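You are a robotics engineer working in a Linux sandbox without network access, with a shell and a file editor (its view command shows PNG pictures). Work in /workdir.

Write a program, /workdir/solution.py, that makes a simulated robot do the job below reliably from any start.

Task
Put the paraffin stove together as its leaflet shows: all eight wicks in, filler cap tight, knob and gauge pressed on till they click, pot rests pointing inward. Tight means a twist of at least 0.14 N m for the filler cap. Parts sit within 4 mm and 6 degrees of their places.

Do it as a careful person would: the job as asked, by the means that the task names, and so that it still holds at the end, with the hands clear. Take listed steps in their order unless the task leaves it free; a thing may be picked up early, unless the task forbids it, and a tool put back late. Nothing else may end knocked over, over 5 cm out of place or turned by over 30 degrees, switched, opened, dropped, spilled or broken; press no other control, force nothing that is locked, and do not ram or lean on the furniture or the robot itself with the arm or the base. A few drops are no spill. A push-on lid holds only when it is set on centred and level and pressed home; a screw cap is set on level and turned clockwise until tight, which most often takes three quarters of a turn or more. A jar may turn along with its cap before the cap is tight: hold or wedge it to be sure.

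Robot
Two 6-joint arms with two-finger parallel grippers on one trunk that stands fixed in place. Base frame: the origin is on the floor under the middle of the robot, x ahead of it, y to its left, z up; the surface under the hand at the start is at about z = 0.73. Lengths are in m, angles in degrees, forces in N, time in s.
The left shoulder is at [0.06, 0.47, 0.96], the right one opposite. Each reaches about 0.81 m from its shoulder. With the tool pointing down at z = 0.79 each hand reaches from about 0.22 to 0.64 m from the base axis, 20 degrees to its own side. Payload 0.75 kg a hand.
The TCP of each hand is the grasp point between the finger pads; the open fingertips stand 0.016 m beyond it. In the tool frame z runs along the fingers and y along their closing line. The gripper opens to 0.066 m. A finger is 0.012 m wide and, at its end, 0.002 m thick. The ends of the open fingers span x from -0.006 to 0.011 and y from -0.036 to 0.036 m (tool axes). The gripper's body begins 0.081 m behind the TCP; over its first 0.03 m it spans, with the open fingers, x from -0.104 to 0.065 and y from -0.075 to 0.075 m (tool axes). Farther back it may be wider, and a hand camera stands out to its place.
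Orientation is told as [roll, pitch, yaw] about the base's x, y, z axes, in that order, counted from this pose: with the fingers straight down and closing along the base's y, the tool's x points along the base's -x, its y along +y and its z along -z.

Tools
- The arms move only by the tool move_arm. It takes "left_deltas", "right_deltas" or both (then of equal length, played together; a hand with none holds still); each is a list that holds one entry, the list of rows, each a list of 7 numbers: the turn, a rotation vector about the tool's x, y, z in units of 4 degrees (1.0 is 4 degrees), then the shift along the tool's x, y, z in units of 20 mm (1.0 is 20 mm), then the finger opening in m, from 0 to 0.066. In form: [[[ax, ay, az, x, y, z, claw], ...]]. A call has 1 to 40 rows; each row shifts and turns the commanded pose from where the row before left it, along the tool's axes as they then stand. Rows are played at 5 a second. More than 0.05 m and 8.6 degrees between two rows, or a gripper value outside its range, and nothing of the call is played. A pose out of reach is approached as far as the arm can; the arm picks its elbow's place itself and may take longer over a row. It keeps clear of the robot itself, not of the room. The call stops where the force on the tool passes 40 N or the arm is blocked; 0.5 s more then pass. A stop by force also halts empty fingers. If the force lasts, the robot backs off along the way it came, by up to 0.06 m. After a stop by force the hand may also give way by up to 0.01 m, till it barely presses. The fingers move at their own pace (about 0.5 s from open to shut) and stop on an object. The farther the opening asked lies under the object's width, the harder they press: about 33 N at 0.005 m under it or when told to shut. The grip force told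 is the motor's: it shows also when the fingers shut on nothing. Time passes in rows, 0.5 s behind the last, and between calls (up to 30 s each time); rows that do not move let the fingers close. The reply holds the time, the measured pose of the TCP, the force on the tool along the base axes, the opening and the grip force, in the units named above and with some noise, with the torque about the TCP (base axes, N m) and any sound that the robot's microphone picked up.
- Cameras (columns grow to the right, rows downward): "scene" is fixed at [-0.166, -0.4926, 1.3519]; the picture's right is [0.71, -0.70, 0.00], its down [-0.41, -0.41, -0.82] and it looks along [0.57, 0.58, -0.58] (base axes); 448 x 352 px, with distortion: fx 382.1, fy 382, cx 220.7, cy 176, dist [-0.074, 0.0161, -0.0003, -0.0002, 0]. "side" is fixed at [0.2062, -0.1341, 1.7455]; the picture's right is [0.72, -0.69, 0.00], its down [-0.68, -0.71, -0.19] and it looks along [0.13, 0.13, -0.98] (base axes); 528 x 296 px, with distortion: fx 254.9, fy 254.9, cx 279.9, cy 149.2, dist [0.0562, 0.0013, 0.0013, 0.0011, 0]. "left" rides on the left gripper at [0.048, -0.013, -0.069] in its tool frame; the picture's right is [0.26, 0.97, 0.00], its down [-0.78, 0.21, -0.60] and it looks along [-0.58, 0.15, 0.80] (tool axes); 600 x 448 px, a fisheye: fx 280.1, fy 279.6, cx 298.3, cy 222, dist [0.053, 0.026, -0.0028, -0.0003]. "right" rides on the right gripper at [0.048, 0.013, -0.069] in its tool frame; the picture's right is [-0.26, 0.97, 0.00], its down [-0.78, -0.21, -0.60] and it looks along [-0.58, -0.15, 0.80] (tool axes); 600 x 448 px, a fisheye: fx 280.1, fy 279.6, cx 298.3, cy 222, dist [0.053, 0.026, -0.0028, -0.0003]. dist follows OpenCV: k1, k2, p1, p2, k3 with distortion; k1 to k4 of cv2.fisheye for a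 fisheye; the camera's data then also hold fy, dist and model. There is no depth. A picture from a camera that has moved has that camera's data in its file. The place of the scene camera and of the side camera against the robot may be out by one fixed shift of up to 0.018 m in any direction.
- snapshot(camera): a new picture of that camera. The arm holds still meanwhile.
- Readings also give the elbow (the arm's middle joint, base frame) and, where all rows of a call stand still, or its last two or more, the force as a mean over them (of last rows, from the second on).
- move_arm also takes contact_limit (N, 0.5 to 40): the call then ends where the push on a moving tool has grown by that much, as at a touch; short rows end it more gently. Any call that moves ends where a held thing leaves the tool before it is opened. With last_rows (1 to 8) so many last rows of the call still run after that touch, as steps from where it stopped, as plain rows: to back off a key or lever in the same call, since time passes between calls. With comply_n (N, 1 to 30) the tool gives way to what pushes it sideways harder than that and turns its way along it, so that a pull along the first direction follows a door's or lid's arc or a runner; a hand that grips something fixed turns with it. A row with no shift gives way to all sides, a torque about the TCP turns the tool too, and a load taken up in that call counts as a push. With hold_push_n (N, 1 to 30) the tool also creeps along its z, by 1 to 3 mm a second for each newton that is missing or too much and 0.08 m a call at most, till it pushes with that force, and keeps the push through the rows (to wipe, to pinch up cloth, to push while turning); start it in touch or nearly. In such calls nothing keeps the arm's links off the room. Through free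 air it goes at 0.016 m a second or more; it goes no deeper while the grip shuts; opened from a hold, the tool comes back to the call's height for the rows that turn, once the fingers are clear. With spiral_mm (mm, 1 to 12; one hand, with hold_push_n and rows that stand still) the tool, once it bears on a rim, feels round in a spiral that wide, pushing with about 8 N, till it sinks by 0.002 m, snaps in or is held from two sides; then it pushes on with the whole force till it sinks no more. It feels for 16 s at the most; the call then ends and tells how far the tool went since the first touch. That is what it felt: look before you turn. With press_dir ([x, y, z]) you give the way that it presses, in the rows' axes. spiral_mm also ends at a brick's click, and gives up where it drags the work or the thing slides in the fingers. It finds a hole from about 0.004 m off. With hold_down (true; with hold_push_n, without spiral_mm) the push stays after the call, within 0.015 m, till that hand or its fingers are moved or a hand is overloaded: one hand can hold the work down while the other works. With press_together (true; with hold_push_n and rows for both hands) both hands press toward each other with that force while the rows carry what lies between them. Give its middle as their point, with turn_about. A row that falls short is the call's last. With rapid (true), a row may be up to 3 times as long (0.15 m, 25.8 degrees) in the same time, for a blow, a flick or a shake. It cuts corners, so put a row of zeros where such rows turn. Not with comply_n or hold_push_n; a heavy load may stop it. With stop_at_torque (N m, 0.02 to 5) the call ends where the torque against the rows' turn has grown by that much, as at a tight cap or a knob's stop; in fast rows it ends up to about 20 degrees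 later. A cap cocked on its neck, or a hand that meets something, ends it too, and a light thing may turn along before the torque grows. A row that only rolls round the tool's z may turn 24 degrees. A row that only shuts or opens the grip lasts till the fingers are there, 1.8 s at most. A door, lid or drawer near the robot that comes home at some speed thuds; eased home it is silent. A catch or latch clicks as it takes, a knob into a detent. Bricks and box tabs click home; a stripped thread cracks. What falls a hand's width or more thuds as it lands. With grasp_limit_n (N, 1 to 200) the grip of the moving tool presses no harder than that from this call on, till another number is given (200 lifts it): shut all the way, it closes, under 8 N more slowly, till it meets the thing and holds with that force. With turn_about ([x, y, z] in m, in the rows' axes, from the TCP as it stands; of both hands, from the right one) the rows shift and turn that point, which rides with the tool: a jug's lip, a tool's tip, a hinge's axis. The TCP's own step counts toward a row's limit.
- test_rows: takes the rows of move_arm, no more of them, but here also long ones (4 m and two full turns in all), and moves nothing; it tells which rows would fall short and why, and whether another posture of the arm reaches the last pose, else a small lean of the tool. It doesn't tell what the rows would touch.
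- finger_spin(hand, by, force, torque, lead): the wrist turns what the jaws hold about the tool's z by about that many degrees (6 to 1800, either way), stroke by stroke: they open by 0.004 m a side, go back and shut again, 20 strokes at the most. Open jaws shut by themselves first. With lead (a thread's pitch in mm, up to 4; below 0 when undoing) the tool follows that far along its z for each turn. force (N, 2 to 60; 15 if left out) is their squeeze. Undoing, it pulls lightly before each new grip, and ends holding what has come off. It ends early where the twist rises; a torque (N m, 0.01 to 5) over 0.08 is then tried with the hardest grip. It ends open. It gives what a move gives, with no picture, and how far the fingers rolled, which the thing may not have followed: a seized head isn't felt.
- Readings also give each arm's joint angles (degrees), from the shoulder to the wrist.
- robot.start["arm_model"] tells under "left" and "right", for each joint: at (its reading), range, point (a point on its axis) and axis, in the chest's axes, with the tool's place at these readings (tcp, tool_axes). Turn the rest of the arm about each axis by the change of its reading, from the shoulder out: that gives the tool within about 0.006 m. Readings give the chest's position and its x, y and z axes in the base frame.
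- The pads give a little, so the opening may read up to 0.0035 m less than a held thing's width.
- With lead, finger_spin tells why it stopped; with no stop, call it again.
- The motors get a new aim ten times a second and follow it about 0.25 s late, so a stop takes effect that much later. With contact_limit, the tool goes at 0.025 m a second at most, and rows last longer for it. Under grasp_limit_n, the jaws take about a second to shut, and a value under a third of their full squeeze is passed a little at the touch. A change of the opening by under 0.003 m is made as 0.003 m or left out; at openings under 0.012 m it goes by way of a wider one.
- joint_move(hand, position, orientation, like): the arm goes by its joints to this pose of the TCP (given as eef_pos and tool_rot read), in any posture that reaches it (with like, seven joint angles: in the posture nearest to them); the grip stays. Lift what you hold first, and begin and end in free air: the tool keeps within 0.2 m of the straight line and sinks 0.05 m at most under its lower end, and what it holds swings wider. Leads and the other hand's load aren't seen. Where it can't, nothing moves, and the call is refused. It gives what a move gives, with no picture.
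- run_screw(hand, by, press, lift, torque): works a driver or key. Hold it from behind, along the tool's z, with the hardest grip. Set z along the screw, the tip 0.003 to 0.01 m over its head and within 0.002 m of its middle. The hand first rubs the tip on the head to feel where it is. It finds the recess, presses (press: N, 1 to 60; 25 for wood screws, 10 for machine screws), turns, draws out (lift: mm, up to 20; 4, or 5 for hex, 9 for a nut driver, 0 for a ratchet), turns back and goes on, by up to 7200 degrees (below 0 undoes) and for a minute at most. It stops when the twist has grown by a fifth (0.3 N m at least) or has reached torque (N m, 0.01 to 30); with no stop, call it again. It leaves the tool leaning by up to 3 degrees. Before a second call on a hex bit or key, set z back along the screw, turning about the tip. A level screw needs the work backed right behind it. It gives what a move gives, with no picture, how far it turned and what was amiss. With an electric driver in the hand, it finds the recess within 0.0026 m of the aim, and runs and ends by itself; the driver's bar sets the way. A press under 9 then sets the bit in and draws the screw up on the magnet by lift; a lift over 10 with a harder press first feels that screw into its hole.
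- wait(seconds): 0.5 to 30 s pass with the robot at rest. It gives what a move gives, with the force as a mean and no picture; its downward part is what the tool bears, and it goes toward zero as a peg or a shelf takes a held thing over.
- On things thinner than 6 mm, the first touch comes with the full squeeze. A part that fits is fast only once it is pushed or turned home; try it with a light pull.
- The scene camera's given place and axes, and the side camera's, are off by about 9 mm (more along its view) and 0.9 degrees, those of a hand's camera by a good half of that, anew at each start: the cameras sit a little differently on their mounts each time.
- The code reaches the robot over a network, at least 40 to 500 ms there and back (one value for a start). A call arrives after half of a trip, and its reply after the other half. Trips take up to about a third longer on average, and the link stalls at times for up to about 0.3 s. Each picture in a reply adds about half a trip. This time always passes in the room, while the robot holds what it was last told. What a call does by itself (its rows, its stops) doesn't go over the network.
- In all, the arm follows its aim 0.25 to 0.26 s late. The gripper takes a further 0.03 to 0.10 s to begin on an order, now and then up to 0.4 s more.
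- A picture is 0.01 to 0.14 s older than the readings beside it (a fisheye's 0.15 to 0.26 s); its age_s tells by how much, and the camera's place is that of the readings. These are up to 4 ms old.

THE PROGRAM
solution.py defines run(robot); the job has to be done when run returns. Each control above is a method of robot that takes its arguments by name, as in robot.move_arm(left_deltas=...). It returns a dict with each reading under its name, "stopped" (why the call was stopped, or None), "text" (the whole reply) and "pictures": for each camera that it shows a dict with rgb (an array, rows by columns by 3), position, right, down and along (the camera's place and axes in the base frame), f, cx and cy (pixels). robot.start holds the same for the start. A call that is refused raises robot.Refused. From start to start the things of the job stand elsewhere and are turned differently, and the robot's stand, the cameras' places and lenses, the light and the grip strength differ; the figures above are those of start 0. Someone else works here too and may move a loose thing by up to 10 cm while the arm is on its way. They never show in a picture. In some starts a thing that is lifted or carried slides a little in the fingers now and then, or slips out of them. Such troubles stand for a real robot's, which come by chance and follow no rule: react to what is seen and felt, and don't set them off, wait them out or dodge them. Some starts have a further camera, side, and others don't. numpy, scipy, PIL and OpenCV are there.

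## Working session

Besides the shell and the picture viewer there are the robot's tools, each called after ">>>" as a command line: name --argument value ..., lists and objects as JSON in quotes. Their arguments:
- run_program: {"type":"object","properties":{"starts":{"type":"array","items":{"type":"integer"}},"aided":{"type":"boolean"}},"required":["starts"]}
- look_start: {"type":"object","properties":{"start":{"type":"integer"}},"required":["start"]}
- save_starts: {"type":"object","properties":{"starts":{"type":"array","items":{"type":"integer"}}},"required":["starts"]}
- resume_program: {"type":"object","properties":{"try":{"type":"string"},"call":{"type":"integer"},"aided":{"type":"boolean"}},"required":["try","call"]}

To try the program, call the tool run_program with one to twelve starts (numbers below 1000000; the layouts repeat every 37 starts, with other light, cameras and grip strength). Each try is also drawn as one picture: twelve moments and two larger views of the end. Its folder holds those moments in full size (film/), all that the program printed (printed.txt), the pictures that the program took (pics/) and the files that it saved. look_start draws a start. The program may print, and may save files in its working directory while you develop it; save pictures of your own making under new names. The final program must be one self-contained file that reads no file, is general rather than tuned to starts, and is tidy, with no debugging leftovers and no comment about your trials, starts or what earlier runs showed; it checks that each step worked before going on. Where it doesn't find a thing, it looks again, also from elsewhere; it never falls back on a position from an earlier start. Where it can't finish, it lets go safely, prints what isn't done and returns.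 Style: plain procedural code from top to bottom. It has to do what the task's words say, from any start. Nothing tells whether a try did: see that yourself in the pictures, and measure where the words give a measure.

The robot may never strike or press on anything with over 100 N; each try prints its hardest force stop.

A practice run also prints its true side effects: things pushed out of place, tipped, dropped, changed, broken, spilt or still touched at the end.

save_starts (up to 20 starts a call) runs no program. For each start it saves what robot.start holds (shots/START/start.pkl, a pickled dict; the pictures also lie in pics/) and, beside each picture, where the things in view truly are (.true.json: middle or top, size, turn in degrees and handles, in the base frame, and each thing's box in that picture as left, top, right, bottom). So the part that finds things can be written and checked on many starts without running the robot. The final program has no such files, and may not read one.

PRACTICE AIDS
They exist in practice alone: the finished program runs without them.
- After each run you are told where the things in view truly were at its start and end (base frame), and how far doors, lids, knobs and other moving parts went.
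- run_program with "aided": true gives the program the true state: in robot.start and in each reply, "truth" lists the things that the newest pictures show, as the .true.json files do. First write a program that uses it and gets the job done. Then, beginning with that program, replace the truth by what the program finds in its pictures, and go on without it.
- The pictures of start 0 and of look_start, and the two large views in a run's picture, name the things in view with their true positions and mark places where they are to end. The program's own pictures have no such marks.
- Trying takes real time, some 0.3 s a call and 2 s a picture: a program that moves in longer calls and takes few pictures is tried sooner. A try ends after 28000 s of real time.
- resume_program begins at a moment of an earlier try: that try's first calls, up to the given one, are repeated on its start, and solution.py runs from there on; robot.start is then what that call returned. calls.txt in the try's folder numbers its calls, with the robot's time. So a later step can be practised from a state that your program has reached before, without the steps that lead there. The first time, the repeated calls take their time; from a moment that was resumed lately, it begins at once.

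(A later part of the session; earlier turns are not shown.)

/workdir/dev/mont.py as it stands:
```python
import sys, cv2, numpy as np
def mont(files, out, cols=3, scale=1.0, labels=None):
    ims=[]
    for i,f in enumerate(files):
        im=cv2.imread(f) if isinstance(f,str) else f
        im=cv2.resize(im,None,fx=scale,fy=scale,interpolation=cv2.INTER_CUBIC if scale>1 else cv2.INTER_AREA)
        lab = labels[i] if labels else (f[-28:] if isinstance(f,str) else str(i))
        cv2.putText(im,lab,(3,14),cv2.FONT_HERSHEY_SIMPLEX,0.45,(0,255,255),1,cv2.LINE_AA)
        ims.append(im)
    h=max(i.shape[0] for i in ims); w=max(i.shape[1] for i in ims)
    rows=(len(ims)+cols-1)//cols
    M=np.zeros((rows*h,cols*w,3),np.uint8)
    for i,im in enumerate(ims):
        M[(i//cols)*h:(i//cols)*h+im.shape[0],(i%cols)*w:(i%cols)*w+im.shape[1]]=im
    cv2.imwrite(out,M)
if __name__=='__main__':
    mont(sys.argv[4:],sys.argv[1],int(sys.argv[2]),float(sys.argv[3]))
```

View /workdir/runs/056_start147/film.png

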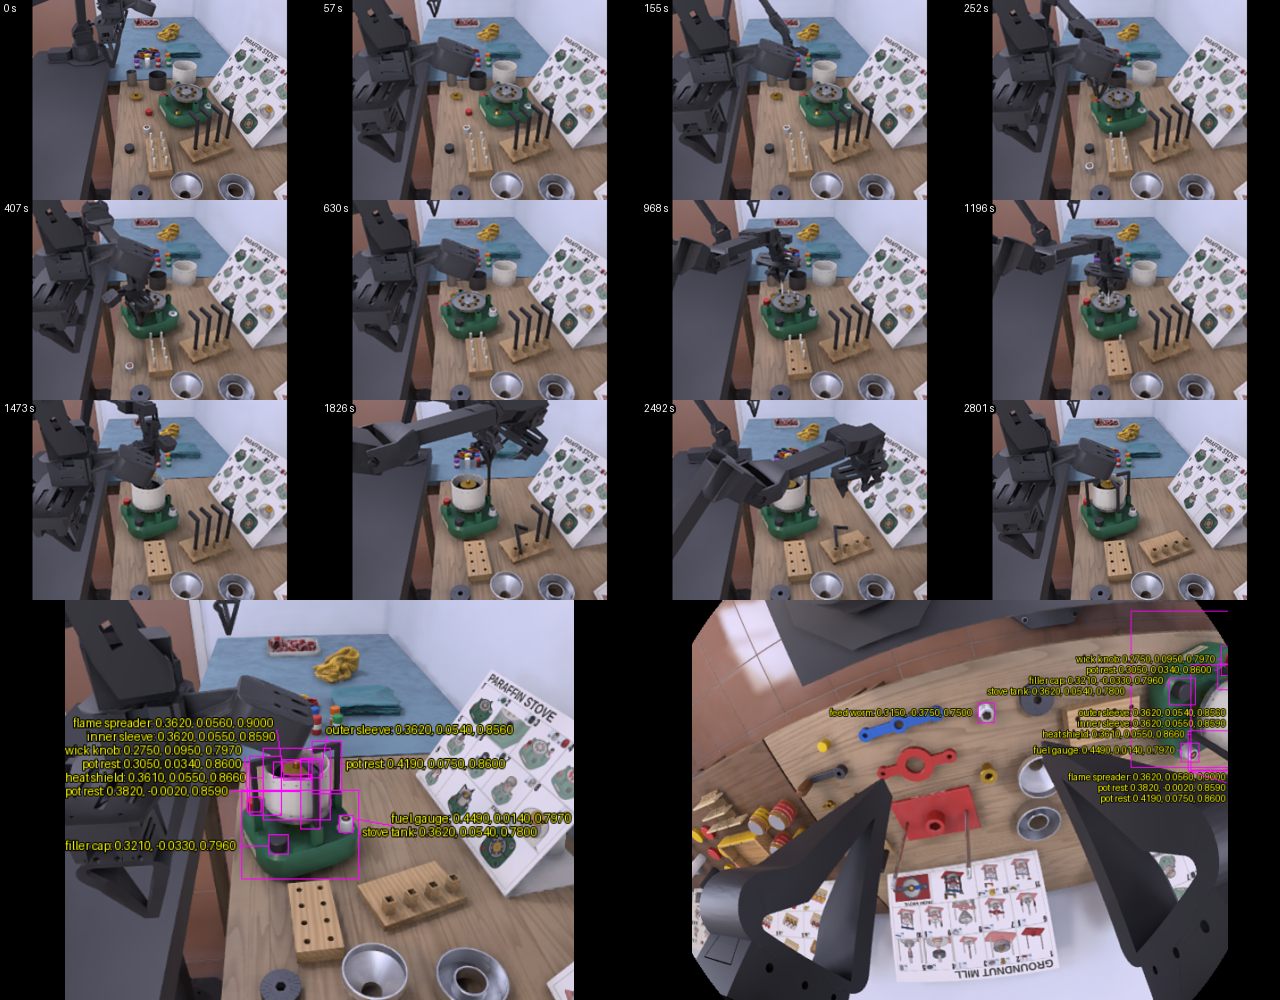

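>>> run_program --starts '[200,201,202,203,204,205,206,207,208,209,210,211]'

```text
start 200: the program ran to its end; ended at 1227 s after 532 calls; force stops 0; side effects: none; picture: runs/057_start200/film.png
truly, at the start (base frame, m): stove tank middle [0.605, 0.085, 0.78], turned -90.0 degrees; stove wick middle [0.437, -0.101, 0.767], turned -8.0 degrees; stove wick middle [0.473, -0.106, 0.767], turned -8.0 degrees; stove wick middle [0.432, -0.136, 0.767], turned -8.0 degrees; stove wick middle [0.468, -0.142, 0.767], turned -8.0 degrees; stove wick middle [0.427, -0.172, 0.767], turned -8.0 degrees; stove wick middle [0.462, -0.177, 0.767], turned -8.0 degrees; stove wick middle [0.422, -0.208, 0.767], turned -8.0 degrees; stove wick middle [0.457, -0.213, 0.767], turned -8.0 degrees; inner sleeve middle [0.397, 0.303, 0.767], turned 17.0 degrees; outer sleeve middle [0.489, 0.304, 0.764], turned 90.0 degrees; heat shield middle [0.742, 0.376, 0.774], turned -53.0 degrees; flame spreader middle [0.408, 0.097, 0.743], turned -73.0 degrees; pot rest middle [0.536, -0.096, 0.819], turned -84.0 degrees; pot rest middle [0.577, -0.092, 0.819], turned -84.0 degrees; pot rest middle [0.619, -0.088, 0.819], turned -84.0 degrees
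truly, at the end (base frame, m): stove tank middle [0.605, 0.085, 0.78], turned -90.0 degrees; stove wick middle [0.437, -0.101, 0.767], turned -8.0 degrees; stove wick middle [0.473, -0.106, 0.767], turned -8.0 degrees; stove wick middle [0.432, -0.136, 0.767], turned -8.0 degrees; stove wick middle [0.468, -0.142, 0.767], turned -8.0 degrees; stove wick middle [0.427, -0.172, 0.767], turned -8.0 degrees; stove wick middle [0.462, -0.177, 0.767], turned -8.0 degrees; stove wick middle [0.422, -0.208, 0.767], turned -8.0 degrees; stove wick middle [0.457, -0.213, 0.767], turned -8.0 degrees; inner sleeve middle [0.397, 0.303, 0.767], turned 17.0 degrees; outer sleeve middle [0.489, 0.304, 0.764], turned 90.0 degrees; heat shield middle [0.742, 0.376, 0.774], turned -53.0 degrees; flame spreader middle [0.459, 0.168, 0.744], turned -146.0 degrees; pot rest middle [0.536, -0.096, 0.819], turned -84.0 degrees; pot rest middle [0.577, -0.092, 0.819], turned -84.0 degrees; pot rest middle [0.619, -0.088, 0.819], turned -84.0 degrees
Trying again: the left arm was stopped: stopped in row 9 (left hand): the held thing left the tool; the commanded pose is now the measured one.
Trying again: the fingers missed the flame spreader.
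Trying again: the fingers did not get to the flame spreader.
Trying again: the fingers missed the flame spreader.
Trying again: the fingers missed the flame spreader.
Trying again: the fingers missed the flame spreader.
Trying again: the fingers did not get to the flame spreader.
Gave up: the fingers did not get to the flame spreader.
Not fitted: cap, gauge, knob, inner sleeve, outer sleeve, heat shield, flame spreader, wick, wick, wick, wick, wick, wick, wick, wick, pot rest, pot rest, pot rest, pot rest.

start 201: the program ran to its end; ended at 2148 s after 1060 calls; force stops 0; side effects: none; picture: runs/057_start201/film.png
truly, at the start (base frame, m): stove tank middle [0.537, 0.0, 0.78], turned -83.0 degrees; stove wick middle [0.291, -0.09, 0.767], turned -2.0 degrees; stove wick middle [0.327, -0.092, 0.767], turned -2.0 degrees; stove wick middle [0.29, -0.126, 0.767], turned -2.0 degrees; stove wick middle [0.326, -0.128, 0.767], turned -2.0 degrees; stove wick middle [0.289, -0.162, 0.767], turned -2.0 degrees; stove wick middle [0.325, -0.164, 0.767], turned -2.0 degrees; stove wick middle [0.288, -0.198, 0.767], turned -2.0 degrees; stove wick middle [0.323, -0.2, 0.767], turned -2.0 degrees; inner sleeve middle [0.314, 0.035, 0.767], turned 0.0 degrees; outer sleeve middle [0.423, 0.331, 0.764], turned 126.0 degrees; heat shield middle [0.631, 0.325, 0.774], turned 97.0 degrees; flame spreader middle [0.341, 0.184, 0.743], turned 9.0 degrees; pot rest middle [0.471, -0.219, 0.819], turned -80.0 degrees; pot rest middle [0.513, -0.212, 0.819], turned -80.0 degrees; pot rest middle [0.554, -0.205, 0.819], turned -80.0 degrees
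truly, at the end (base frame, m): stove tank middle [0.38, 0.058, 0.78], turned -82.0 degrees; stove wick middle [0.396, 0.028, 0.817], turned -54.0 degrees; stove wick middle [0.389, 0.091, 0.817], turned -53.0 degrees; inner sleeve middle [0.38, 0.058, 0.859], turned 9.0 degrees; outer sleeve middle [0.38, 0.058, 0.856], turned 119.0 degrees; heat shield middle [0.38, 0.058, 0.866], turned 74.0 degrees; flame spreader middle [0.38, 0.059, 0.9], turned 33.0 degrees; pot rest middle [0.439, 0.065, 0.859], turned 8.0 degrees; pot rest middle [0.372, 0.118, 0.86], turned 98.0 degrees; pot rest middle [0.32, 0.05, 0.859], turned -172.0 degrees; pot rest middle [0.388, -0.003, 0.86], turned -82.0 degrees; filler cap middle [0.321, -0.019, 0.796], turned 99.0 degrees; wick knob middle [0.303, 0.116, 0.797], turned 84.0 degrees; fuel gauge middle [0.456, -0.001, 0.797], turned 153.0 degrees; cloves pot middle [0.32, 0.489, 0.758], turned -90.0 degrees; feed worm middle [0.315, -0.425, 0.75], turned -90.0 degrees
The stove is put together.

start 202: the program ran to its end; ended at 2083 s after 1005 calls; force stops 0; side effects: none; picture: runs/057_start202/film.png
truly, at the start (base frame, m): stove tank middle [0.464, 0.076, 0.78], turned 87.0 degrees; stove wick middle [0.398, -0.101, 0.767], turned -16.0 degrees; stove wick middle [0.433, -0.11, 0.767], turned -16.0 degrees; stove wick middle [0.388, -0.135, 0.767], turned -16.0 degrees; stove wick middle [0.423, -0.145, 0.767], turned -16.0 degrees; stove wick middle [0.379, -0.17, 0.767], turned -16.0 degrees; stove wick middle [0.413, -0.18, 0.767], turned -16.0 degrees; stove wick middle [0.369, -0.205, 0.767], turned -16.0 degrees; stove wick middle [0.404, -0.214, 0.767], turned -16.0 degrees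; inner sleeve middle [0.262, 0.328, 0.767], turned -1.0 degrees; outer sleeve middle [0.412, 0.379, 0.764], turned -133.0 degrees; heat shield middle [0.611, 0.297, 0.774], turned 169.0 degrees; flame spreader middle [0.311, 0.245, 0.743], turned -13.0 degrees; pot rest middle [0.505, -0.133, 0.819], turned -75.0 degrees; pot rest middle [0.546, -0.121, 0.819], turned -75.0 degrees; pot rest middle [0.586, -0.11, 0.819], turned -75.0 degrees
truly, at the end (base frame, m): stove tank middle [0.332, 0.055, 0.78], turned 97.0 degrees; stove wick middle [0.302, 0.038, 0.817], turned -27.0 degrees; stove wick middle [0.361, 0.072, 0.817], turned 62.0 degrees; inner sleeve middle [0.332, 0.056, 0.859], turned -24.0 degrees; outer sleeve middle [0.332, 0.056, 0.856], turned -155.0 degrees; heat shield middle [0.331, 0.056, 0.866], turned 160.0 degrees; flame spreader middle [0.331, 0.055, 0.9], turned -23.0 degrees; pot rest middle [0.392, 0.063, 0.86], turned 7.0 degrees; pot rest middle [0.325, 0.116, 0.86], turned 97.0 degrees; pot rest middle [0.272, 0.048, 0.859], turned -173.0 degrees; pot rest middle [0.339, -0.005, 0.86], turned -82.0 degrees; filler cap middle [0.391, 0.131, 0.796], turned -67.0 degrees; wick knob middle [0.408, -0.004, 0.797], turned -67.0 degrees; fuel gauge middle [0.256, 0.114, 0.797], turned -106.0 degrees; feed worm middle [0.315, -0.375, 0.75], turned -90.0 degrees; cloves pot middle [0.32, 0.539, 0.758], turned -90.0 degrees
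The stove is put together.

start 203: the program ran to its end; ended at 2252 s after 1147 calls; force stops 0; side effects: none; picture: runs/057_start203/film.png
truly, at the start (base frame, m): stove tank middle [0.588, 0.062, 0.78], turned 93.0 degrees; stove wick middle [0.404, -0.05, 0.767], turned -11.0 degrees; stove wick middle [0.44, -0.056, 0.767], turned -11.0 degrees; stove wick middle [0.397, -0.085, 0.767], turned -11.0 degrees; stove wick middle [0.433, -0.092, 0.767], turned -11.0 degrees; stove wick middle [0.391, -0.12, 0.767], turned -11.0 degrees; stove wick middle [0.426, -0.127, 0.767], turned -11.0 degrees; stove wick middle [0.384, -0.156, 0.767], turned -11.0 degrees; stove wick middle [0.419, -0.162, 0.767], turned -11.0 degrees; inner sleeve middle [0.327, 0.134, 0.767], turned 20.0 degrees; outer sleeve middle [0.496, 0.249, 0.764], turned -7.0 degrees; heat shield middle [0.661, 0.266, 0.774], turned 27.0 degrees; flame spreader middle [0.372, 0.264, 0.743], turned -8.0 degrees; pot rest middle [0.574, -0.163, 0.819], turned -81.0 degrees; pot rest middle [0.615, -0.156, 0.819], turned -81.0 degrees; pot rest middle [0.657, -0.15, 0.819], turned -81.0 degrees
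truly, at the end (base frame, m): stove tank middle [0.4, 0.101, 0.78], turned 96.0 degrees; stove wick middle [0.367, 0.111, 0.817], turned 37.0 degrees; stove wick middle [0.433, 0.091, 0.817], turned -59.0 degrees; stove wick middle [0.384, 0.131, 0.817], turned 52.0 degrees; inner sleeve middle [0.4, 0.102, 0.859], turned 27.0 degrees; outer sleeve middle [0.401, 0.101, 0.856], turned -60.0 degrees; heat shield middle [0.4, 0.101, 0.866], turned 51.0 degrees; flame spreader middle [0.399, 0.102, 0.9], turned -15.0 degrees; pot rest middle [0.394, 0.161, 0.86], turned 97.0 degrees; pot rest middle [0.34, 0.096, 0.86], turned -174.0 degrees; pot rest middle [0.46, 0.108, 0.859], turned 6.0 degrees; pot rest middle [0.406, 0.042, 0.859], turned -84.0 degrees; filler cap middle [0.461, 0.176, 0.796], turned 62.0 degrees; wick knob middle [0.475, 0.041, 0.797], turned -66.0 degrees; fuel gauge middle [0.325, 0.162, 0.797], turned 140.0 degrees; feed worm middle [0.365, -0.375, 0.75], turned -90.0 degrees
The stove is put together.

start 204: the program ran to its end; ended at 2634 s after 1365 calls; force stops 1, the hardest at 40 N; side effects: none; picture: runs/057_start204/film.png
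truly, at the start (base frame, m): stove tank middle [0.56, 0.213, 0.78], turned 80.0 degrees; stove wick middle [0.295, 0.04, 0.767], turned 21.0 degrees; stove wick middle [0.329, 0.053, 0.767], turned 21.0 degrees; stove wick middle [0.308, 0.006, 0.767], turned 21.0 degrees; stove wick middle [0.342, 0.019, 0.767], turned 21.0 degrees; stove wick middle [0.321, -0.027, 0.767], turned 21.0 degrees; stove wick middle [0.355, -0.014, 0.767], turned 21.0 degrees; stove wick middle [0.334, -0.061, 0.767], turned 21.0 degrees; stove wick middle [0.367, -0.048, 0.767], turned 21.0 degrees; inner sleeve middle [0.318, 0.119, 0.767], turned 4.0 degrees; outer sleeve middle [0.404, 0.412, 0.764], turned 85.0 degrees; heat shield middle [0.576, 0.419, 0.774], turned -88.0 degrees; flame spreader middle [0.275, 0.403, 0.743], turned -164.0 degrees; pot rest middle [0.451, -0.031, 0.819], turned -76.0 degrees; pot rest middle [0.492, -0.02, 0.819], turned -76.0 degrees; pot rest middle [0.532, -0.01, 0.819], turned -76.0 degrees
truly, at the end (base frame, m): stove tank middle [0.347, 0.204, 0.78], turned 91.0 degrees; stove wick middle [0.359, 0.173, 0.817], turned 29.0 degrees; stove wick middle [0.315, 0.217, 0.817], turned 27.0 degrees; stove wick middle [0.333, 0.235, 0.817], turned 29.0 degrees; inner sleeve middle [0.346, 0.205, 0.859], turned 70.0 degrees; outer sleeve middle [0.347, 0.204, 0.856], turned 29.0 degrees; heat shield middle [0.346, 0.205, 0.866], turned -118.0 degrees; flame spreader middle [0.345, 0.205, 0.9], turned 167.0 degrees; pot rest middle [0.287, 0.204, 0.859], turned -179.0 degrees; pot rest middle [0.345, 0.265, 0.86], turned 91.0 degrees; pot rest middle [0.347, 0.144, 0.859], turned -89.0 degrees; pot rest middle [0.407, 0.205, 0.859], turned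 0.0 degrees; filler cap middle [0.414, 0.273, 0.796], turned -25.0 degrees; wick knob middle [0.416, 0.137, 0.797], turned 112.0 degrees; fuel gauge middle [0.278, 0.271, 0.797], turned -79.0 degrees; mill bridge middle [0.3, -0.375, 0.736], turned -90.0 degrees
Trying again: the left arm was stopped: stopped in row 20 (left hand): the force on the tool passed its limit at 40 N (the readings are from after the stop); the commanded pose is now the measured one.
Trying again: the left arm was stopped: stopped in row 9 (left hand): the held thing left the tool; the commanded pose is now the measured one.
Trying again: the left arm was stopped: stopped in row 8 (left hand): the held thing left the tool; the commanded pose is now the measured one.
Trying again: the left arm was stopped: stopped in row 7 (left hand): the held thing left the tool; the commanded pose is now the measured one.
The stove is put together.

start 205: the program ran to its end; ended at 2019 s after 1004 calls; force stops 0; side effects: none; picture: runs/057_start205/film.png
truly, at the start (base frame, m): stove tank middle [0.541, 0.054, 0.78], turned 89.0 degrees; stove wick middle [0.37, -0.093, 0.767], turned 5.0 degrees; stove wick middle [0.406, -0.09, 0.767], turned 5.0 degrees; stove wick middle [0.373, -0.129, 0.767], turned 5.0 degrees; stove wick middle [0.409, -0.126, 0.767], turned 5.0 degrees; stove wick middle [0.376, -0.165, 0.767], turned 5.0 degrees; stove wick middle [0.412, -0.162, 0.767], turned 5.0 degrees; stove wick middle [0.379, -0.201, 0.767], turned 5.0 degrees; stove wick middle [0.415, -0.198, 0.767], turned 5.0 degrees; inner sleeve middle [0.293, 0.289, 0.767], turned 168.0 degrees; outer sleeve middle [0.408, 0.242, 0.764], turned -65.0 degrees; heat shield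 middle [0.547, 0.258, 0.774], turned -2.0 degrees; flame spreader middle [0.284, 0.204, 0.743], turned -76.0 degrees; pot rest middle [0.51, -0.165, 0.819], turned -97.0 degrees; pot rest middle [0.552, -0.17, 0.819], turned -97.0 degrees; pot rest middle [0.593, -0.175, 0.819], turned -97.0 degrees
truly, at the end (base frame, m): stove tank middle [0.376, 0.066, 0.78], turned 97.0 degrees; stove wick middle [0.409, 0.056, 0.817], turned 47.0 degrees; stove wick middle [0.405, 0.082, 0.817], turned -41.0 degrees; stove wick middle [0.385, 0.099, 0.817], turned -29.0 degrees; inner sleeve middle [0.375, 0.066, 0.859], turned 144.0 degrees; outer sleeve middle [0.376, 0.065, 0.856], turned -73.0 degrees; heat shield middle [0.376, 0.066, 0.866], turned -25.0 degrees; flame spreader middle [0.375, 0.067, 0.9], turned -114.0 degrees; pot rest middle [0.37, 0.126, 0.86], turned 99.0 degrees; pot rest middle [0.436, 0.073, 0.86], turned 7.0 degrees; pot rest middle [0.316, 0.058, 0.86], turned -173.0 degrees; pot rest middle [0.382, 0.006, 0.86], turned -83.0 degrees; filler cap middle [0.436, 0.142, 0.796], turned -68.0 degrees; wick knob middle [0.452, 0.007, 0.797], turned -62.0 degrees; fuel gauge middle [0.301, 0.125, 0.797], turned -132.0 degrees; feed worm middle [0.315, -0.425, 0.75], turned -90.0 degrees
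The stove is put together.

start 206: the program ran to its end; ended at 2050 s after 998 calls; force stops 0; side effects: none; picture: runs/057_start206/film.png
truly, at the start (base frame, m): stove tank middle [0.51, 0.071, 0.78], turned -92.0 degrees; stove wick middle [0.337, -0.069, 0.767], turned 0.0 degrees; stove wick middle [0.373, -0.069, 0.767], turned 0.0 degrees; stove wick middle [0.337, -0.105, 0.767], turned 0.0 degrees; stove wick middle [0.373, -0.105, 0.767], turned 0.0 degrees; stove wick middle [0.337, -0.141, 0.767], turned 0.0 degrees; stove wick middle [0.373, -0.141, 0.767], turned 0.0 degrees; stove wick middle [0.337, -0.177, 0.767], turned 0.0 degrees; stove wick middle [0.373, -0.177, 0.767], turned 0.0 degrees; inner sleeve middle [0.291, 0.327, 0.767], turned -18.0 degrees; outer sleeve middle [0.394, 0.29, 0.764], turned -1.0 degrees; heat shield middle [0.606, 0.312, 0.774], turned 101.0 degrees; flame spreader middle [0.308, 0.155, 0.743], turned -10.0 degrees; pot rest middle [0.43, -0.154, 0.819], turned -87.0 degrees; pot rest middle [0.472, -0.152, 0.819], turned -87.0 degrees; pot rest middle [0.514, -0.149, 0.819], turned -87.0 degrees
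truly, at the end (base frame, m): stove tank middle [0.358, 0.074, 0.78], turned -89.0 degrees; stove wick middle [0.371, 0.044, 0.817], turned -1.0 degrees; stove wick middle [0.37, 0.106, 0.817], turned -43.0 degrees; inner sleeve middle [0.358, 0.075, 0.859], turned -48.0 degrees; outer sleeve middle [0.357, 0.075, 0.856], turned -29.0 degrees; heat shield middle [0.358, 0.074, 0.866], turned 88.0 degrees; flame spreader middle [0.358, 0.074, 0.9], turned -26.0 degrees; pot rest middle [0.357, 0.135, 0.86], turned 91.0 degrees; pot rest middle [0.418, 0.076, 0.86], turned 1.0 degrees; pot rest middle [0.297, 0.073, 0.86], turned -179.0 degrees; pot rest middle [0.359, 0.014, 0.86], turned -89.0 degrees; filler cap middle [0.292, 0.005, 0.796], turned -167.0 degrees; wick knob middle [0.288, 0.141, 0.797], turned -99.0 degrees; fuel gauge middle [0.428, 0.008, 0.797], turned -51.0 degrees; feed worm middle [0.315, -0.375, 0.75], turned -90.0 degrees; cloves pot middle [0.32, 0.539, 0.758], turned -90.0 degrees
The stove is put together.

start 207: the program ran to its end; ended at 2283 s after 1115 calls; force stops 0; side effects: none; picture: runs/057_start207/film.png
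truly, at the start (base frame, m): stove tank middle [0.567, 0.157, 0.78], turned 0.0 degrees; stove wick middle [0.399, -0.055, 0.767], turned -9.0 degrees; stove wick middle [0.435, -0.061, 0.767], turned -9.0 degrees; stove wick middle [0.393, -0.091, 0.767], turned -9.0 degrees; stove wick middle [0.429, -0.097, 0.767], turned -9.0 degrees; stove wick middle [0.387, -0.126, 0.767], turned -9.0 degrees; stove wick middle [0.423, -0.132, 0.767], turned -9.0 degrees; stove wick middle [0.382, -0.162, 0.767], turned -9.0 degrees; stove wick middle [0.417, -0.168, 0.767], turned -9.0 degrees; inner sleeve middle [0.288, 0.372, 0.767], turned -50.0 degrees; outer sleeve middle [0.431, 0.375, 0.764], turned -82.0 degrees; heat shield middle [0.564, 0.347, 0.774], turned -6.0 degrees; flame spreader middle [0.333, 0.122, 0.743], turned -110.0 degrees; pot rest middle [0.51, -0.07, 0.819], turned -104.0 degrees; pot rest middle [0.551, -0.08, 0.819], turned -104.0 degrees; pot rest middle [0.592, -0.089, 0.819], turned -104.0 degrees
truly, at the end (base frame, m): stove tank middle [0.358, 0.11, 0.78], turned 13.0 degrees; stove wick middle [0.33, 0.09, 0.817], turned -42.0 degrees; stove wick middle [0.352, 0.077, 0.817], turned -6.0 degrees; stove wick middle [0.324, 0.115, 0.817], turned -48.0 degrees; stove wick middle [0.377, 0.082, 0.817], turned -50.0 degrees; stove wick middle [0.338, 0.138, 0.817], turned -30.0 degrees; stove wick middle [0.391, 0.104, 0.817], turned -49.0 degrees; stove wick middle [0.364, 0.143, 0.817], turned 42.0 degrees; stove wick middle [0.385, 0.129, 0.817], turned 36.0 degrees; inner sleeve middle [0.358, 0.109, 0.859], turned -65.0 degrees; outer sleeve middle [0.357, 0.111, 0.856], turned -114.0 degrees; heat shield middle [0.358, 0.109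, 0.866], turned -42.0 degrees; flame spreader middle [0.359, 0.11, 0.9], turned -51.0 degrees; pot rest middle [0.344, 0.168, 0.859], turned 103.0 degrees; pot rest middle [0.416, 0.123, 0.859], turned 13.0 degrees; pot rest middle [0.299, 0.097, 0.859], turned -167.0 degrees
Trying again: the right arm was stopped: stopped in row 7 (right hand): the held thing left the tool; the commanded pose is now the measured one.
The stove is put together.

start 208: the program ran to its end; ended at 2102 s after 1141 calls; force stops 0; side effects: none; picture: runs/057_start208/film.png
truly, at the start (base frame, m): stove tank middle [0.561, 0.004, 0.78], turned 175.0 degrees; stove wick middle [0.344, -0.091, 0.767], turned 0.0 degrees; stove wick middle [0.38, -0.091, 0.767], turned 0.0 degrees; stove wick middle [0.344, -0.127, 0.767], turned 0.0 degrees; stove wick middle [0.38, -0.127, 0.767], turned 0.0 degrees; stove wick middle [0.344, -0.163, 0.767], turned 0.0 degrees; stove wick middle [0.38, -0.163, 0.767], turned 0.0 degrees; stove wick middle [0.344, -0.199, 0.767], turned 0.0 degrees; stove wick middle [0.38, -0.199, 0.767], turned 0.0 degrees; inner sleeve middle [0.296, 0.288, 0.767], turned 104.0 degrees; outer sleeve middle [0.429, 0.214, 0.764], turned 119.0 degrees; heat shield middle [0.586, 0.206, 0.774], turned -175.0 degrees; flame spreader middle [0.306, 0.171, 0.743], turned -9.0 degrees; pot rest middle [0.456, -0.222, 0.819], turned -72.0 degrees; pot rest middle [0.496, -0.209, 0.819], turned -72.0 degrees; pot rest middle [0.535, -0.196, 0.819], turned -72.0 degrees
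truly, at the end (base frame, m): stove tank middle [0.365, 0.055, 0.78], turned 179.0 degrees; stove wick middle [0.377, 0.023, 0.817], turned 14.0 degrees; stove wick middle [0.378, 0.086, 0.817], turned 72.0 degrees; inner sleeve middle [0.365, 0.055, 0.859], turned 87.0 degrees; outer sleeve middle [0.365, 0.054, 0.856], turned 106.0 degrees; heat shield middle [0.364, 0.056, 0.866], turned -176.0 degrees; flame spreader middle [0.366, 0.056, 0.9], turned -6.0 degrees; pot rest middle [0.425, 0.054, 0.859], turned -1.0 degrees; pot rest middle [0.366, 0.116, 0.86], turned 89.0 degrees; pot rest middle [0.304, 0.056, 0.86], turned 179.0 degrees; pot rest middle [0.364, -0.005, 0.86], turned -91.0 degrees; filler cap middle [0.298, 0.124, 0.796], turned -131.0 degrees; wick knob middle [0.434, 0.122, 0.797], turned -72.0 degrees; fuel gauge middle [0.296, -0.012, 0.797], turned 149.0 degrees; feed worm middle [0.315, -0.425, 0.75], turned -90.0 degrees; grinding burr middle [0.315, -0.335, 0.737], turned -90.0 degrees
Trying again: the right arm was stopped: stopped in row 7 (right hand): the held thing left the tool; the commanded pose is now the measured one.
The stove is put together.

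start 209: the program ran to its end; ended at 1858 s after 993 calls; force stops 0; side effects: none; picture: runs/057_start209/film.png
truly, at the start (base frame, m): stove tank middle [0.513, 0.019, 0.78], turned -88.0 degrees; stove wick middle [0.391, -0.133, 0.767], turned -5.0 degrees; stove wick middle [0.426, -0.136, 0.767], turned -5.0 degrees; stove wick middle [0.388, -0.169, 0.767], turned -5.0 degrees; stove wick middle [0.424, -0.171, 0.767], turned -5.0 degrees; stove wick middle [0.385, -0.204, 0.767], turned -5.0 degrees; stove wick middle [0.421, -0.207, 0.767], turned -5.0 degrees; stove wick middle [0.382, -0.24, 0.767], turned -5.0 degrees; stove wick middle [0.418, -0.243, 0.767], turned -5.0 degrees; inner sleeve middle [0.304, 0.284, 0.767], turned 121.0 degrees; outer sleeve middle [0.427, 0.294, 0.764], turned 26.0 degrees; heat shield middle [0.575, 0.297, 0.774], turned -92.0 degrees; flame spreader middle [0.349, 0.127, 0.743], turned 11.0 degrees; pot rest middle [0.492, -0.177, 0.819], turned -88.0 degrees; pot rest middle [0.534, -0.175, 0.819], turned -88.0 degrees; pot rest middle [0.576, -0.174, 0.819], turned -88.0 degrees
truly, at the end (base frame, m): stove tank middle [0.372, 0.026, 0.78], turned -84.0 degrees; stove wick middle [0.342, 0.009, 0.817], turned 38.0 degrees; stove wick middle [0.402, 0.041, 0.817], turned -39.0 degrees; inner sleeve middle [0.373, 0.026, 0.859], turned 51.0 degrees; outer sleeve middle [0.372, 0.025, 0.856], turned 47.0 degrees; heat shield middle [0.372, 0.027, 0.866], turned -161.0 degrees; flame spreader middle [0.373, 0.026, 0.9], turned -58.0 degrees; pot rest middle [0.367, 0.086, 0.86], turned 96.0 degrees; pot rest middle [0.432, 0.031, 0.859], turned 6.0 degrees; pot rest middle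 [0.312, 0.02, 0.86], turned -174.0 degrees; pot rest middle [0.379, -0.034, 0.86], turned -84.0 degrees; filler cap middle [0.311, -0.049, 0.796], turned 115.0 degrees; wick knob middle [0.298, 0.087, 0.797], turned 34.0 degrees; fuel gauge middle [0.447, -0.035, 0.797], turned -143.0 degrees; feed worm middle [0.315, -0.425, 0.75], turned -90.0 degrees; cloves pot middle [0.32, 0.489, 0.758], turned -90.0 degrees
The stove is put together.

start 210: the program ran to its end; ended at 2188 s after 1033 calls; force stops 0; side effects: none; picture: runs/057_start210/film.png
truly, at the start (base frame, m): stove tank middle [0.544, 0.005, 0.78], turned -93.0 degrees; stove wick middle [0.275, -0.137, 0.767], turned 17.0 degrees; stove wick middle [0.309, -0.126, 0.767], turned 17.0 degrees; stove wick middle [0.285, -0.171, 0.767], turned 17.0 degrees; stove wick middle [0.32, -0.161, 0.767], turned 17.0 degrees; stove wick middle [0.296, -0.206, 0.767], turned 17.0 degrees; stove wick middle [0.33, -0.195, 0.767], turned 17.0 degrees; stove wick middle [0.306, -0.24, 0.767], turned 17.0 degrees; stove wick middle [0.341, -0.23, 0.767], turned 17.0 degrees; inner sleeve middle [0.382, 0.076, 0.767], turned -12.0 degrees; outer sleeve middle [0.408, 0.274, 0.764], turned 141.0 degrees; heat shield middle [0.59, 0.285, 0.774], turned 130.0 degrees; flame spreader middle [0.261, 0.071, 0.743], turned -5.0 degrees; pot rest middle [0.536, -0.215, 0.819], turned -90.0 degrees; pot rest middle [0.578, -0.215, 0.819], turned -90.0 degrees; pot rest middle [0.62, -0.215, 0.819], turned -90.0 degrees
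truly, at the end (base frame, m): stove tank middle [0.369, 0.039, 0.78], turned -89.0 degrees; stove wick middle [0.402, 0.026, 0.817], turned -75.0 degrees; stove wick middle [0.401, 0.052, 0.817], turned -30.0 degrees; stove wick middle [0.338, 0.051, 0.817], turned 1.0 degrees; stove wick middle [0.355, 0.069, 0.817], turned 89.0 degrees; inner sleeve middle [0.369, 0.038, 0.859], turned 17.0 degrees; outer sleeve middle [0.369, 0.039, 0.856], turned 98.0 degrees; heat shield middle [0.369, 0.039, 0.866], turned 68.0 degrees; flame spreader middle [0.369, 0.037, 0.9], turned -64.0 degrees; pot rest middle [0.368, 0.099, 0.859], turned 91.0 degrees; pot rest middle [0.43, 0.039, 0.86], turned 1.0 degrees; pot rest middle [0.309, 0.037, 0.859], turned -179.0 degrees; pot rest middle [0.37, -0.022, 0.86], turned -88.0 degrees; filler cap middle [0.303, -0.031, 0.796], turned -137.0 degrees; wick knob middle [0.3, 0.105, 0.797], turned -26.0 degrees; fuel gauge middle [0.439, -0.028, 0.797], turned 122.0 degrees
The stove is put together.

start 211: the program ran to its end; ended at 2997 s after 1347 calls; force stops 0; side effects: none; picture: runs/057_start211/film.png
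truly, at the start (base frame, m): stove tank middle [0.556, 0.037, 0.78], turned -92.0 degrees; stove wick middle [0.377, -0.037, 0.767], turned -26.0 degrees; stove wick middle [0.409, -0.053, 0.767], turned -26.0 degrees; stove wick middle [0.361, -0.07, 0.767], turned -26.0 degrees; stove wick middle [0.394, -0.085, 0.767], turned -26.0 degrees; stove wick middle [0.346, -0.102, 0.767], turned -26.0 degrees; stove wick middle [0.378, -0.118, 0.767], turned -26.0 degrees; stove wick middle [0.33, -0.135, 0.767], turned -26.0 degrees; stove wick middle [0.362, -0.15, 0.767], turned -26.0 degrees; inner sleeve middle [0.338, 0.198, 0.767], turned 104.0 degrees; outer sleeve middle [0.445, 0.264, 0.764], turned 178.0 degrees; heat shield middle [0.616, 0.249, 0.774], turned 104.0 degrees; flame spreader middle [0.363, 0.07, 0.743], turned 1.0 degrees; pot rest middle [0.572, -0.143, 0.819], turned -103.0 degrees; pot rest middle [0.613, -0.153, 0.819], turned -103.0 degrees; pot rest middle [0.654, -0.162, 0.819], turned -103.0 degrees
truly, at the end (base frame, m): stove tank middle [0.408, 0.11, 0.78], turned -89.0 degrees; stove wick middle [0.438, 0.124, 0.817], turned -14.0 degrees; stove wick middle [0.439, 0.097, 0.817], turned 18.0 degrees; stove wick middle [0.376, 0.097, 0.817], turned -15.0 degrees; stove wick middle [0.376, 0.122, 0.817], turned 41.0 degrees; inner sleeve middle [0.407, 0.109, 0.859], turned 104.0 degrees; outer sleeve middle [0.408, 0.11, 0.856], turned 149.0 degrees; heat shield middle [0.409, 0.109, 0.866], turned 19.0 degrees; flame spreader middle [0.407, 0.109, 0.9], turned 17.0 degrees; pot rest middle [0.348, 0.109, 0.859], turned -179.0 degrees; pot rest middle [0.407, 0.17, 0.86], turned 92.0 degrees; pot rest middle [0.468, 0.112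, 0.86], turned 1.0 degrees; pot rest middle [0.408, 0.049, 0.86], turned -89.0 degrees; filler cap middle [0.341, 0.04, 0.796], turned -72.0 degrees; wick knob middle [0.338, 0.176, 0.797], turned 142.0 degrees; fuel gauge middle [0.477, 0.043, 0.797], turned -53.0 degrees
Trying again: the left arm was stopped: stopped in row 9 (left hand): the held thing left the tool; the commanded pose is now the measured one.
Trying again: the left arm was stopped: stopped in row 8 (left hand): the held thing left the tool; the commanded pose is now the measured one.
Trying again: the left arm was stopped: stopped in row 9 (left hand): the held thing left the tool; the commanded pose is now the measured one.
The stove is put together.
```

View /workdir/runs/057_start200/film.png

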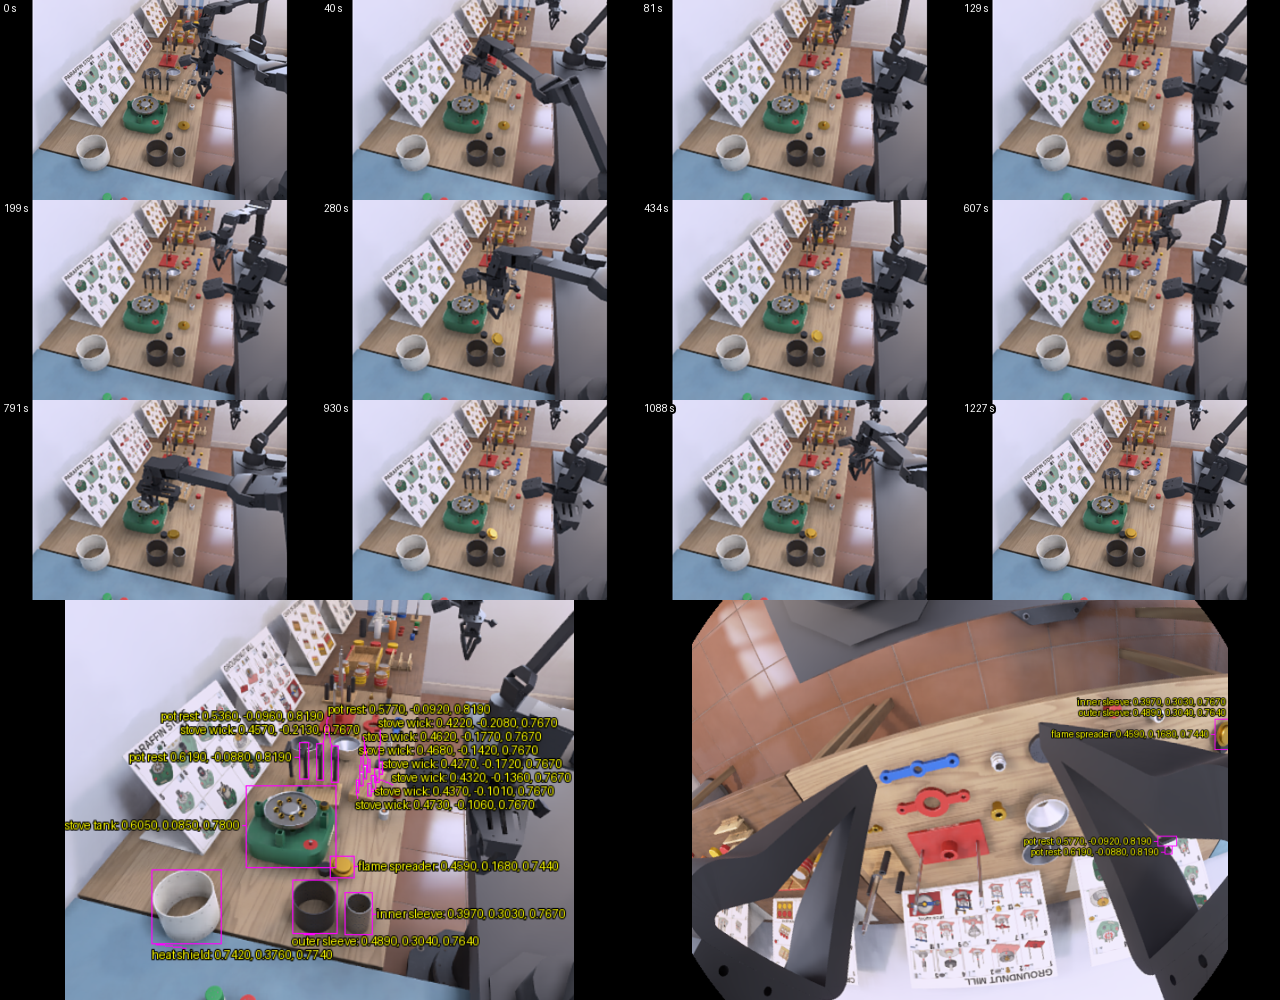

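View /workdir/runs/057_start204/film.png

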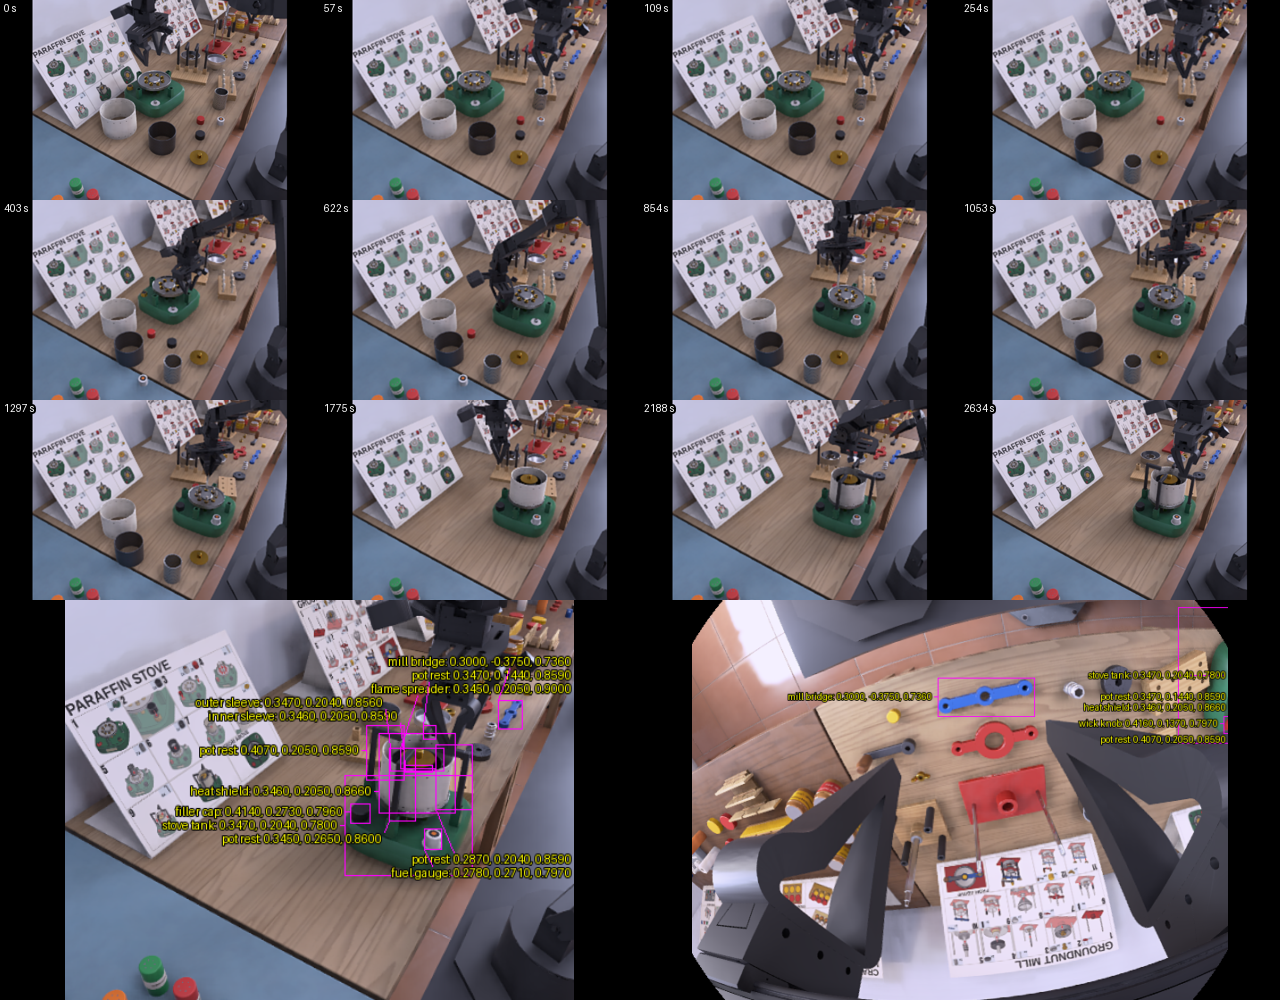

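```bash
cd /workdir; ls runs/057_start204 runs/057_start204/film; ls runs/057_start204/pics | wc -l;  ls runs/057_start204/pics | head -8; grep -v "move_arm$\|snapshot$\|joint_move$" runs/057_start204/calls.txt | head; sed -n 55,130p runs/057_start204/calls.txt | tr '\n' ';'; ls runs/057_start200/pics | tail -30 | tr '\n' ' '
```

```text
runs/057_start204:
calls.txt
film
film.png
pics
printed.txt
solution.py

runs/057_start204/film:
00_0s.png
01_57s.png
02_109s.png
03_254s.png
04_403s.png
05_622s.png
06_854s.png
07_1053s.png
08_1297s.png
09_1775s.png
10_2188s.png
11_2634s.png
498
000_left.json
000_left.png
000_right.json
000_right.png
000_scene.json
000_scene.png
000_side.json
000_side.png
55 102.7 s move_arm;56 102.9 s snapshot;57 109.4 s move_arm;58 126.9 s joint_move;59 127.8 s joint_move;60 132.6 s move_arm;61 132.8 s snapshot;62 135.3 s move_arm;63 137.2 s move_arm;64 138.7 s move_arm;65 141.2 s move_arm;66 149.3 s move_arm;67 151.0 s move_arm;68 151.2 s snapshot;69 153.5 s move_arm;70 155.2 s move_arm;71 156.7 s move_arm;72 159.4 s move_arm;73 159.6 s snapshot;74 160.8 s joint_move;75 161.7 s joint_move;76 165.5 s move_arm;77 165.7 s snapshot;78 168.2 s move_arm;79 170.1 s move_arm;80 171.6 s move_arm;81 173.9 s move_arm;82 179.0 s move_arm;83 179.9 s joint_move;84 180.8 s joint_move;85 182.8 s move_arm;86 191.6 s move_arm;87 193.3 s move_arm;88 193.5 s snapshot;89 195.9 s move_arm;90 197.7 s move_arm;91 199.3 s move_arm;92 201.1 s move_arm;93 202.5 s move_arm;94 205.4 s move_arm;95 205.7 s snapshot;96 207.3 s move_arm;97 209.4 s move_arm;98 214.2 s move_arm;99 215.1 s joint_move;100 218.8 s move_arm;101 219.0 s snapshot;102 221.4 s move_arm;103 221.7 s snapshot;104 224.3 s move_arm;105 224.5 s snapshot;106 227.9 s move_arm;107 228.1 s snapshot;108 230.5 s move_arm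;109 230.7 s snapshot;110 233.2 s move_arm;111 233.3 s snapshot;112 237.2 s move_arm;113 237.4 s snapshot;114 241.4 s move_arm;115 245.1 s move_arm;116 245.3 s snapshot;117 247.7 s move_arm;118 247.9 s snapshot;119 250.5 s move_arm;120 250.7 s snapshot;121 254.1 s move_arm;122 254.3 s snapshot;123 256.8 s move_arm;124 256.9 s snapshot;125 259.4 s move_arm;126 259.6 s snapshot;127 263.6 s move_arm;128 263.8 s snapshot;129 269.6 s joint_move;130 270.5 s joint_move;545_right.json 545_right.png 547_right.json 547_right.png 549_right.json 549_right.png 551_right.json 551_right.png 553_right.json 553_right.png 555_right.json 555_right.png 558_right.json 558_right.png 560_right.json 560_right.png 562_right.json 562_right.png 564_right.json 564_right.png 566_right.json 566_right.png 571_left.json 571_left.png 573_left.json 573_left.png 575_left.json 575_left.png 577_left.json 577_left.png 
```

```bash
cd /workdir && ls runs/057_start204/pics | grep png | sed -n 28,46p | tr '\n' ' '; python3 - <<'EOF'
import sys,glob,cv2
sys.path.insert(0,'dev')
from mont import mont
fs=sorted(glob.glob('runs/057_start204/pics/*left.png'))
fs=[f for f in fs if 58<=int(f.split('/')[-1][:3])<=100]
print(fs)
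ims=[cv2.imread(f) for f in fs][:6]
ims+=[cv2.resize(cv2.imread('runs/057_start204/film/%s.png'%n),(600,448)) for n in ('02_109s','03_254s','04_403s')]
mont(ims,'v/m.jpg',3,0.8)
EOF
```

```text
066_right.png 068_right.png 071_right.png 078_left.png 087_left.png 093_left.png 097_left.png 1000_left.png 1002_left.png 1004_left.png 1006_left.png 1008_left.png 1010_left.png 1012_left.png 1015_right.png 1017_right.png 1019_right.png 1021_right.png 1023_right.png ['runs/057_start204/pics/078_left.png', 'runs/057_start204/pics/087_left.png', 'runs/057_start204/pics/093_left.png', 'runs/057_start204/pics/097_left.png', 'runs/057_start204/pics/1000_left.png', 'runs/057_start204/pics/1002_left.png', 'runs/057_start204/pics/1004_left.png', 'runs/057_start204/pics/1006_left.png', 'runs/057_start204/pics/1008_left.png']
```

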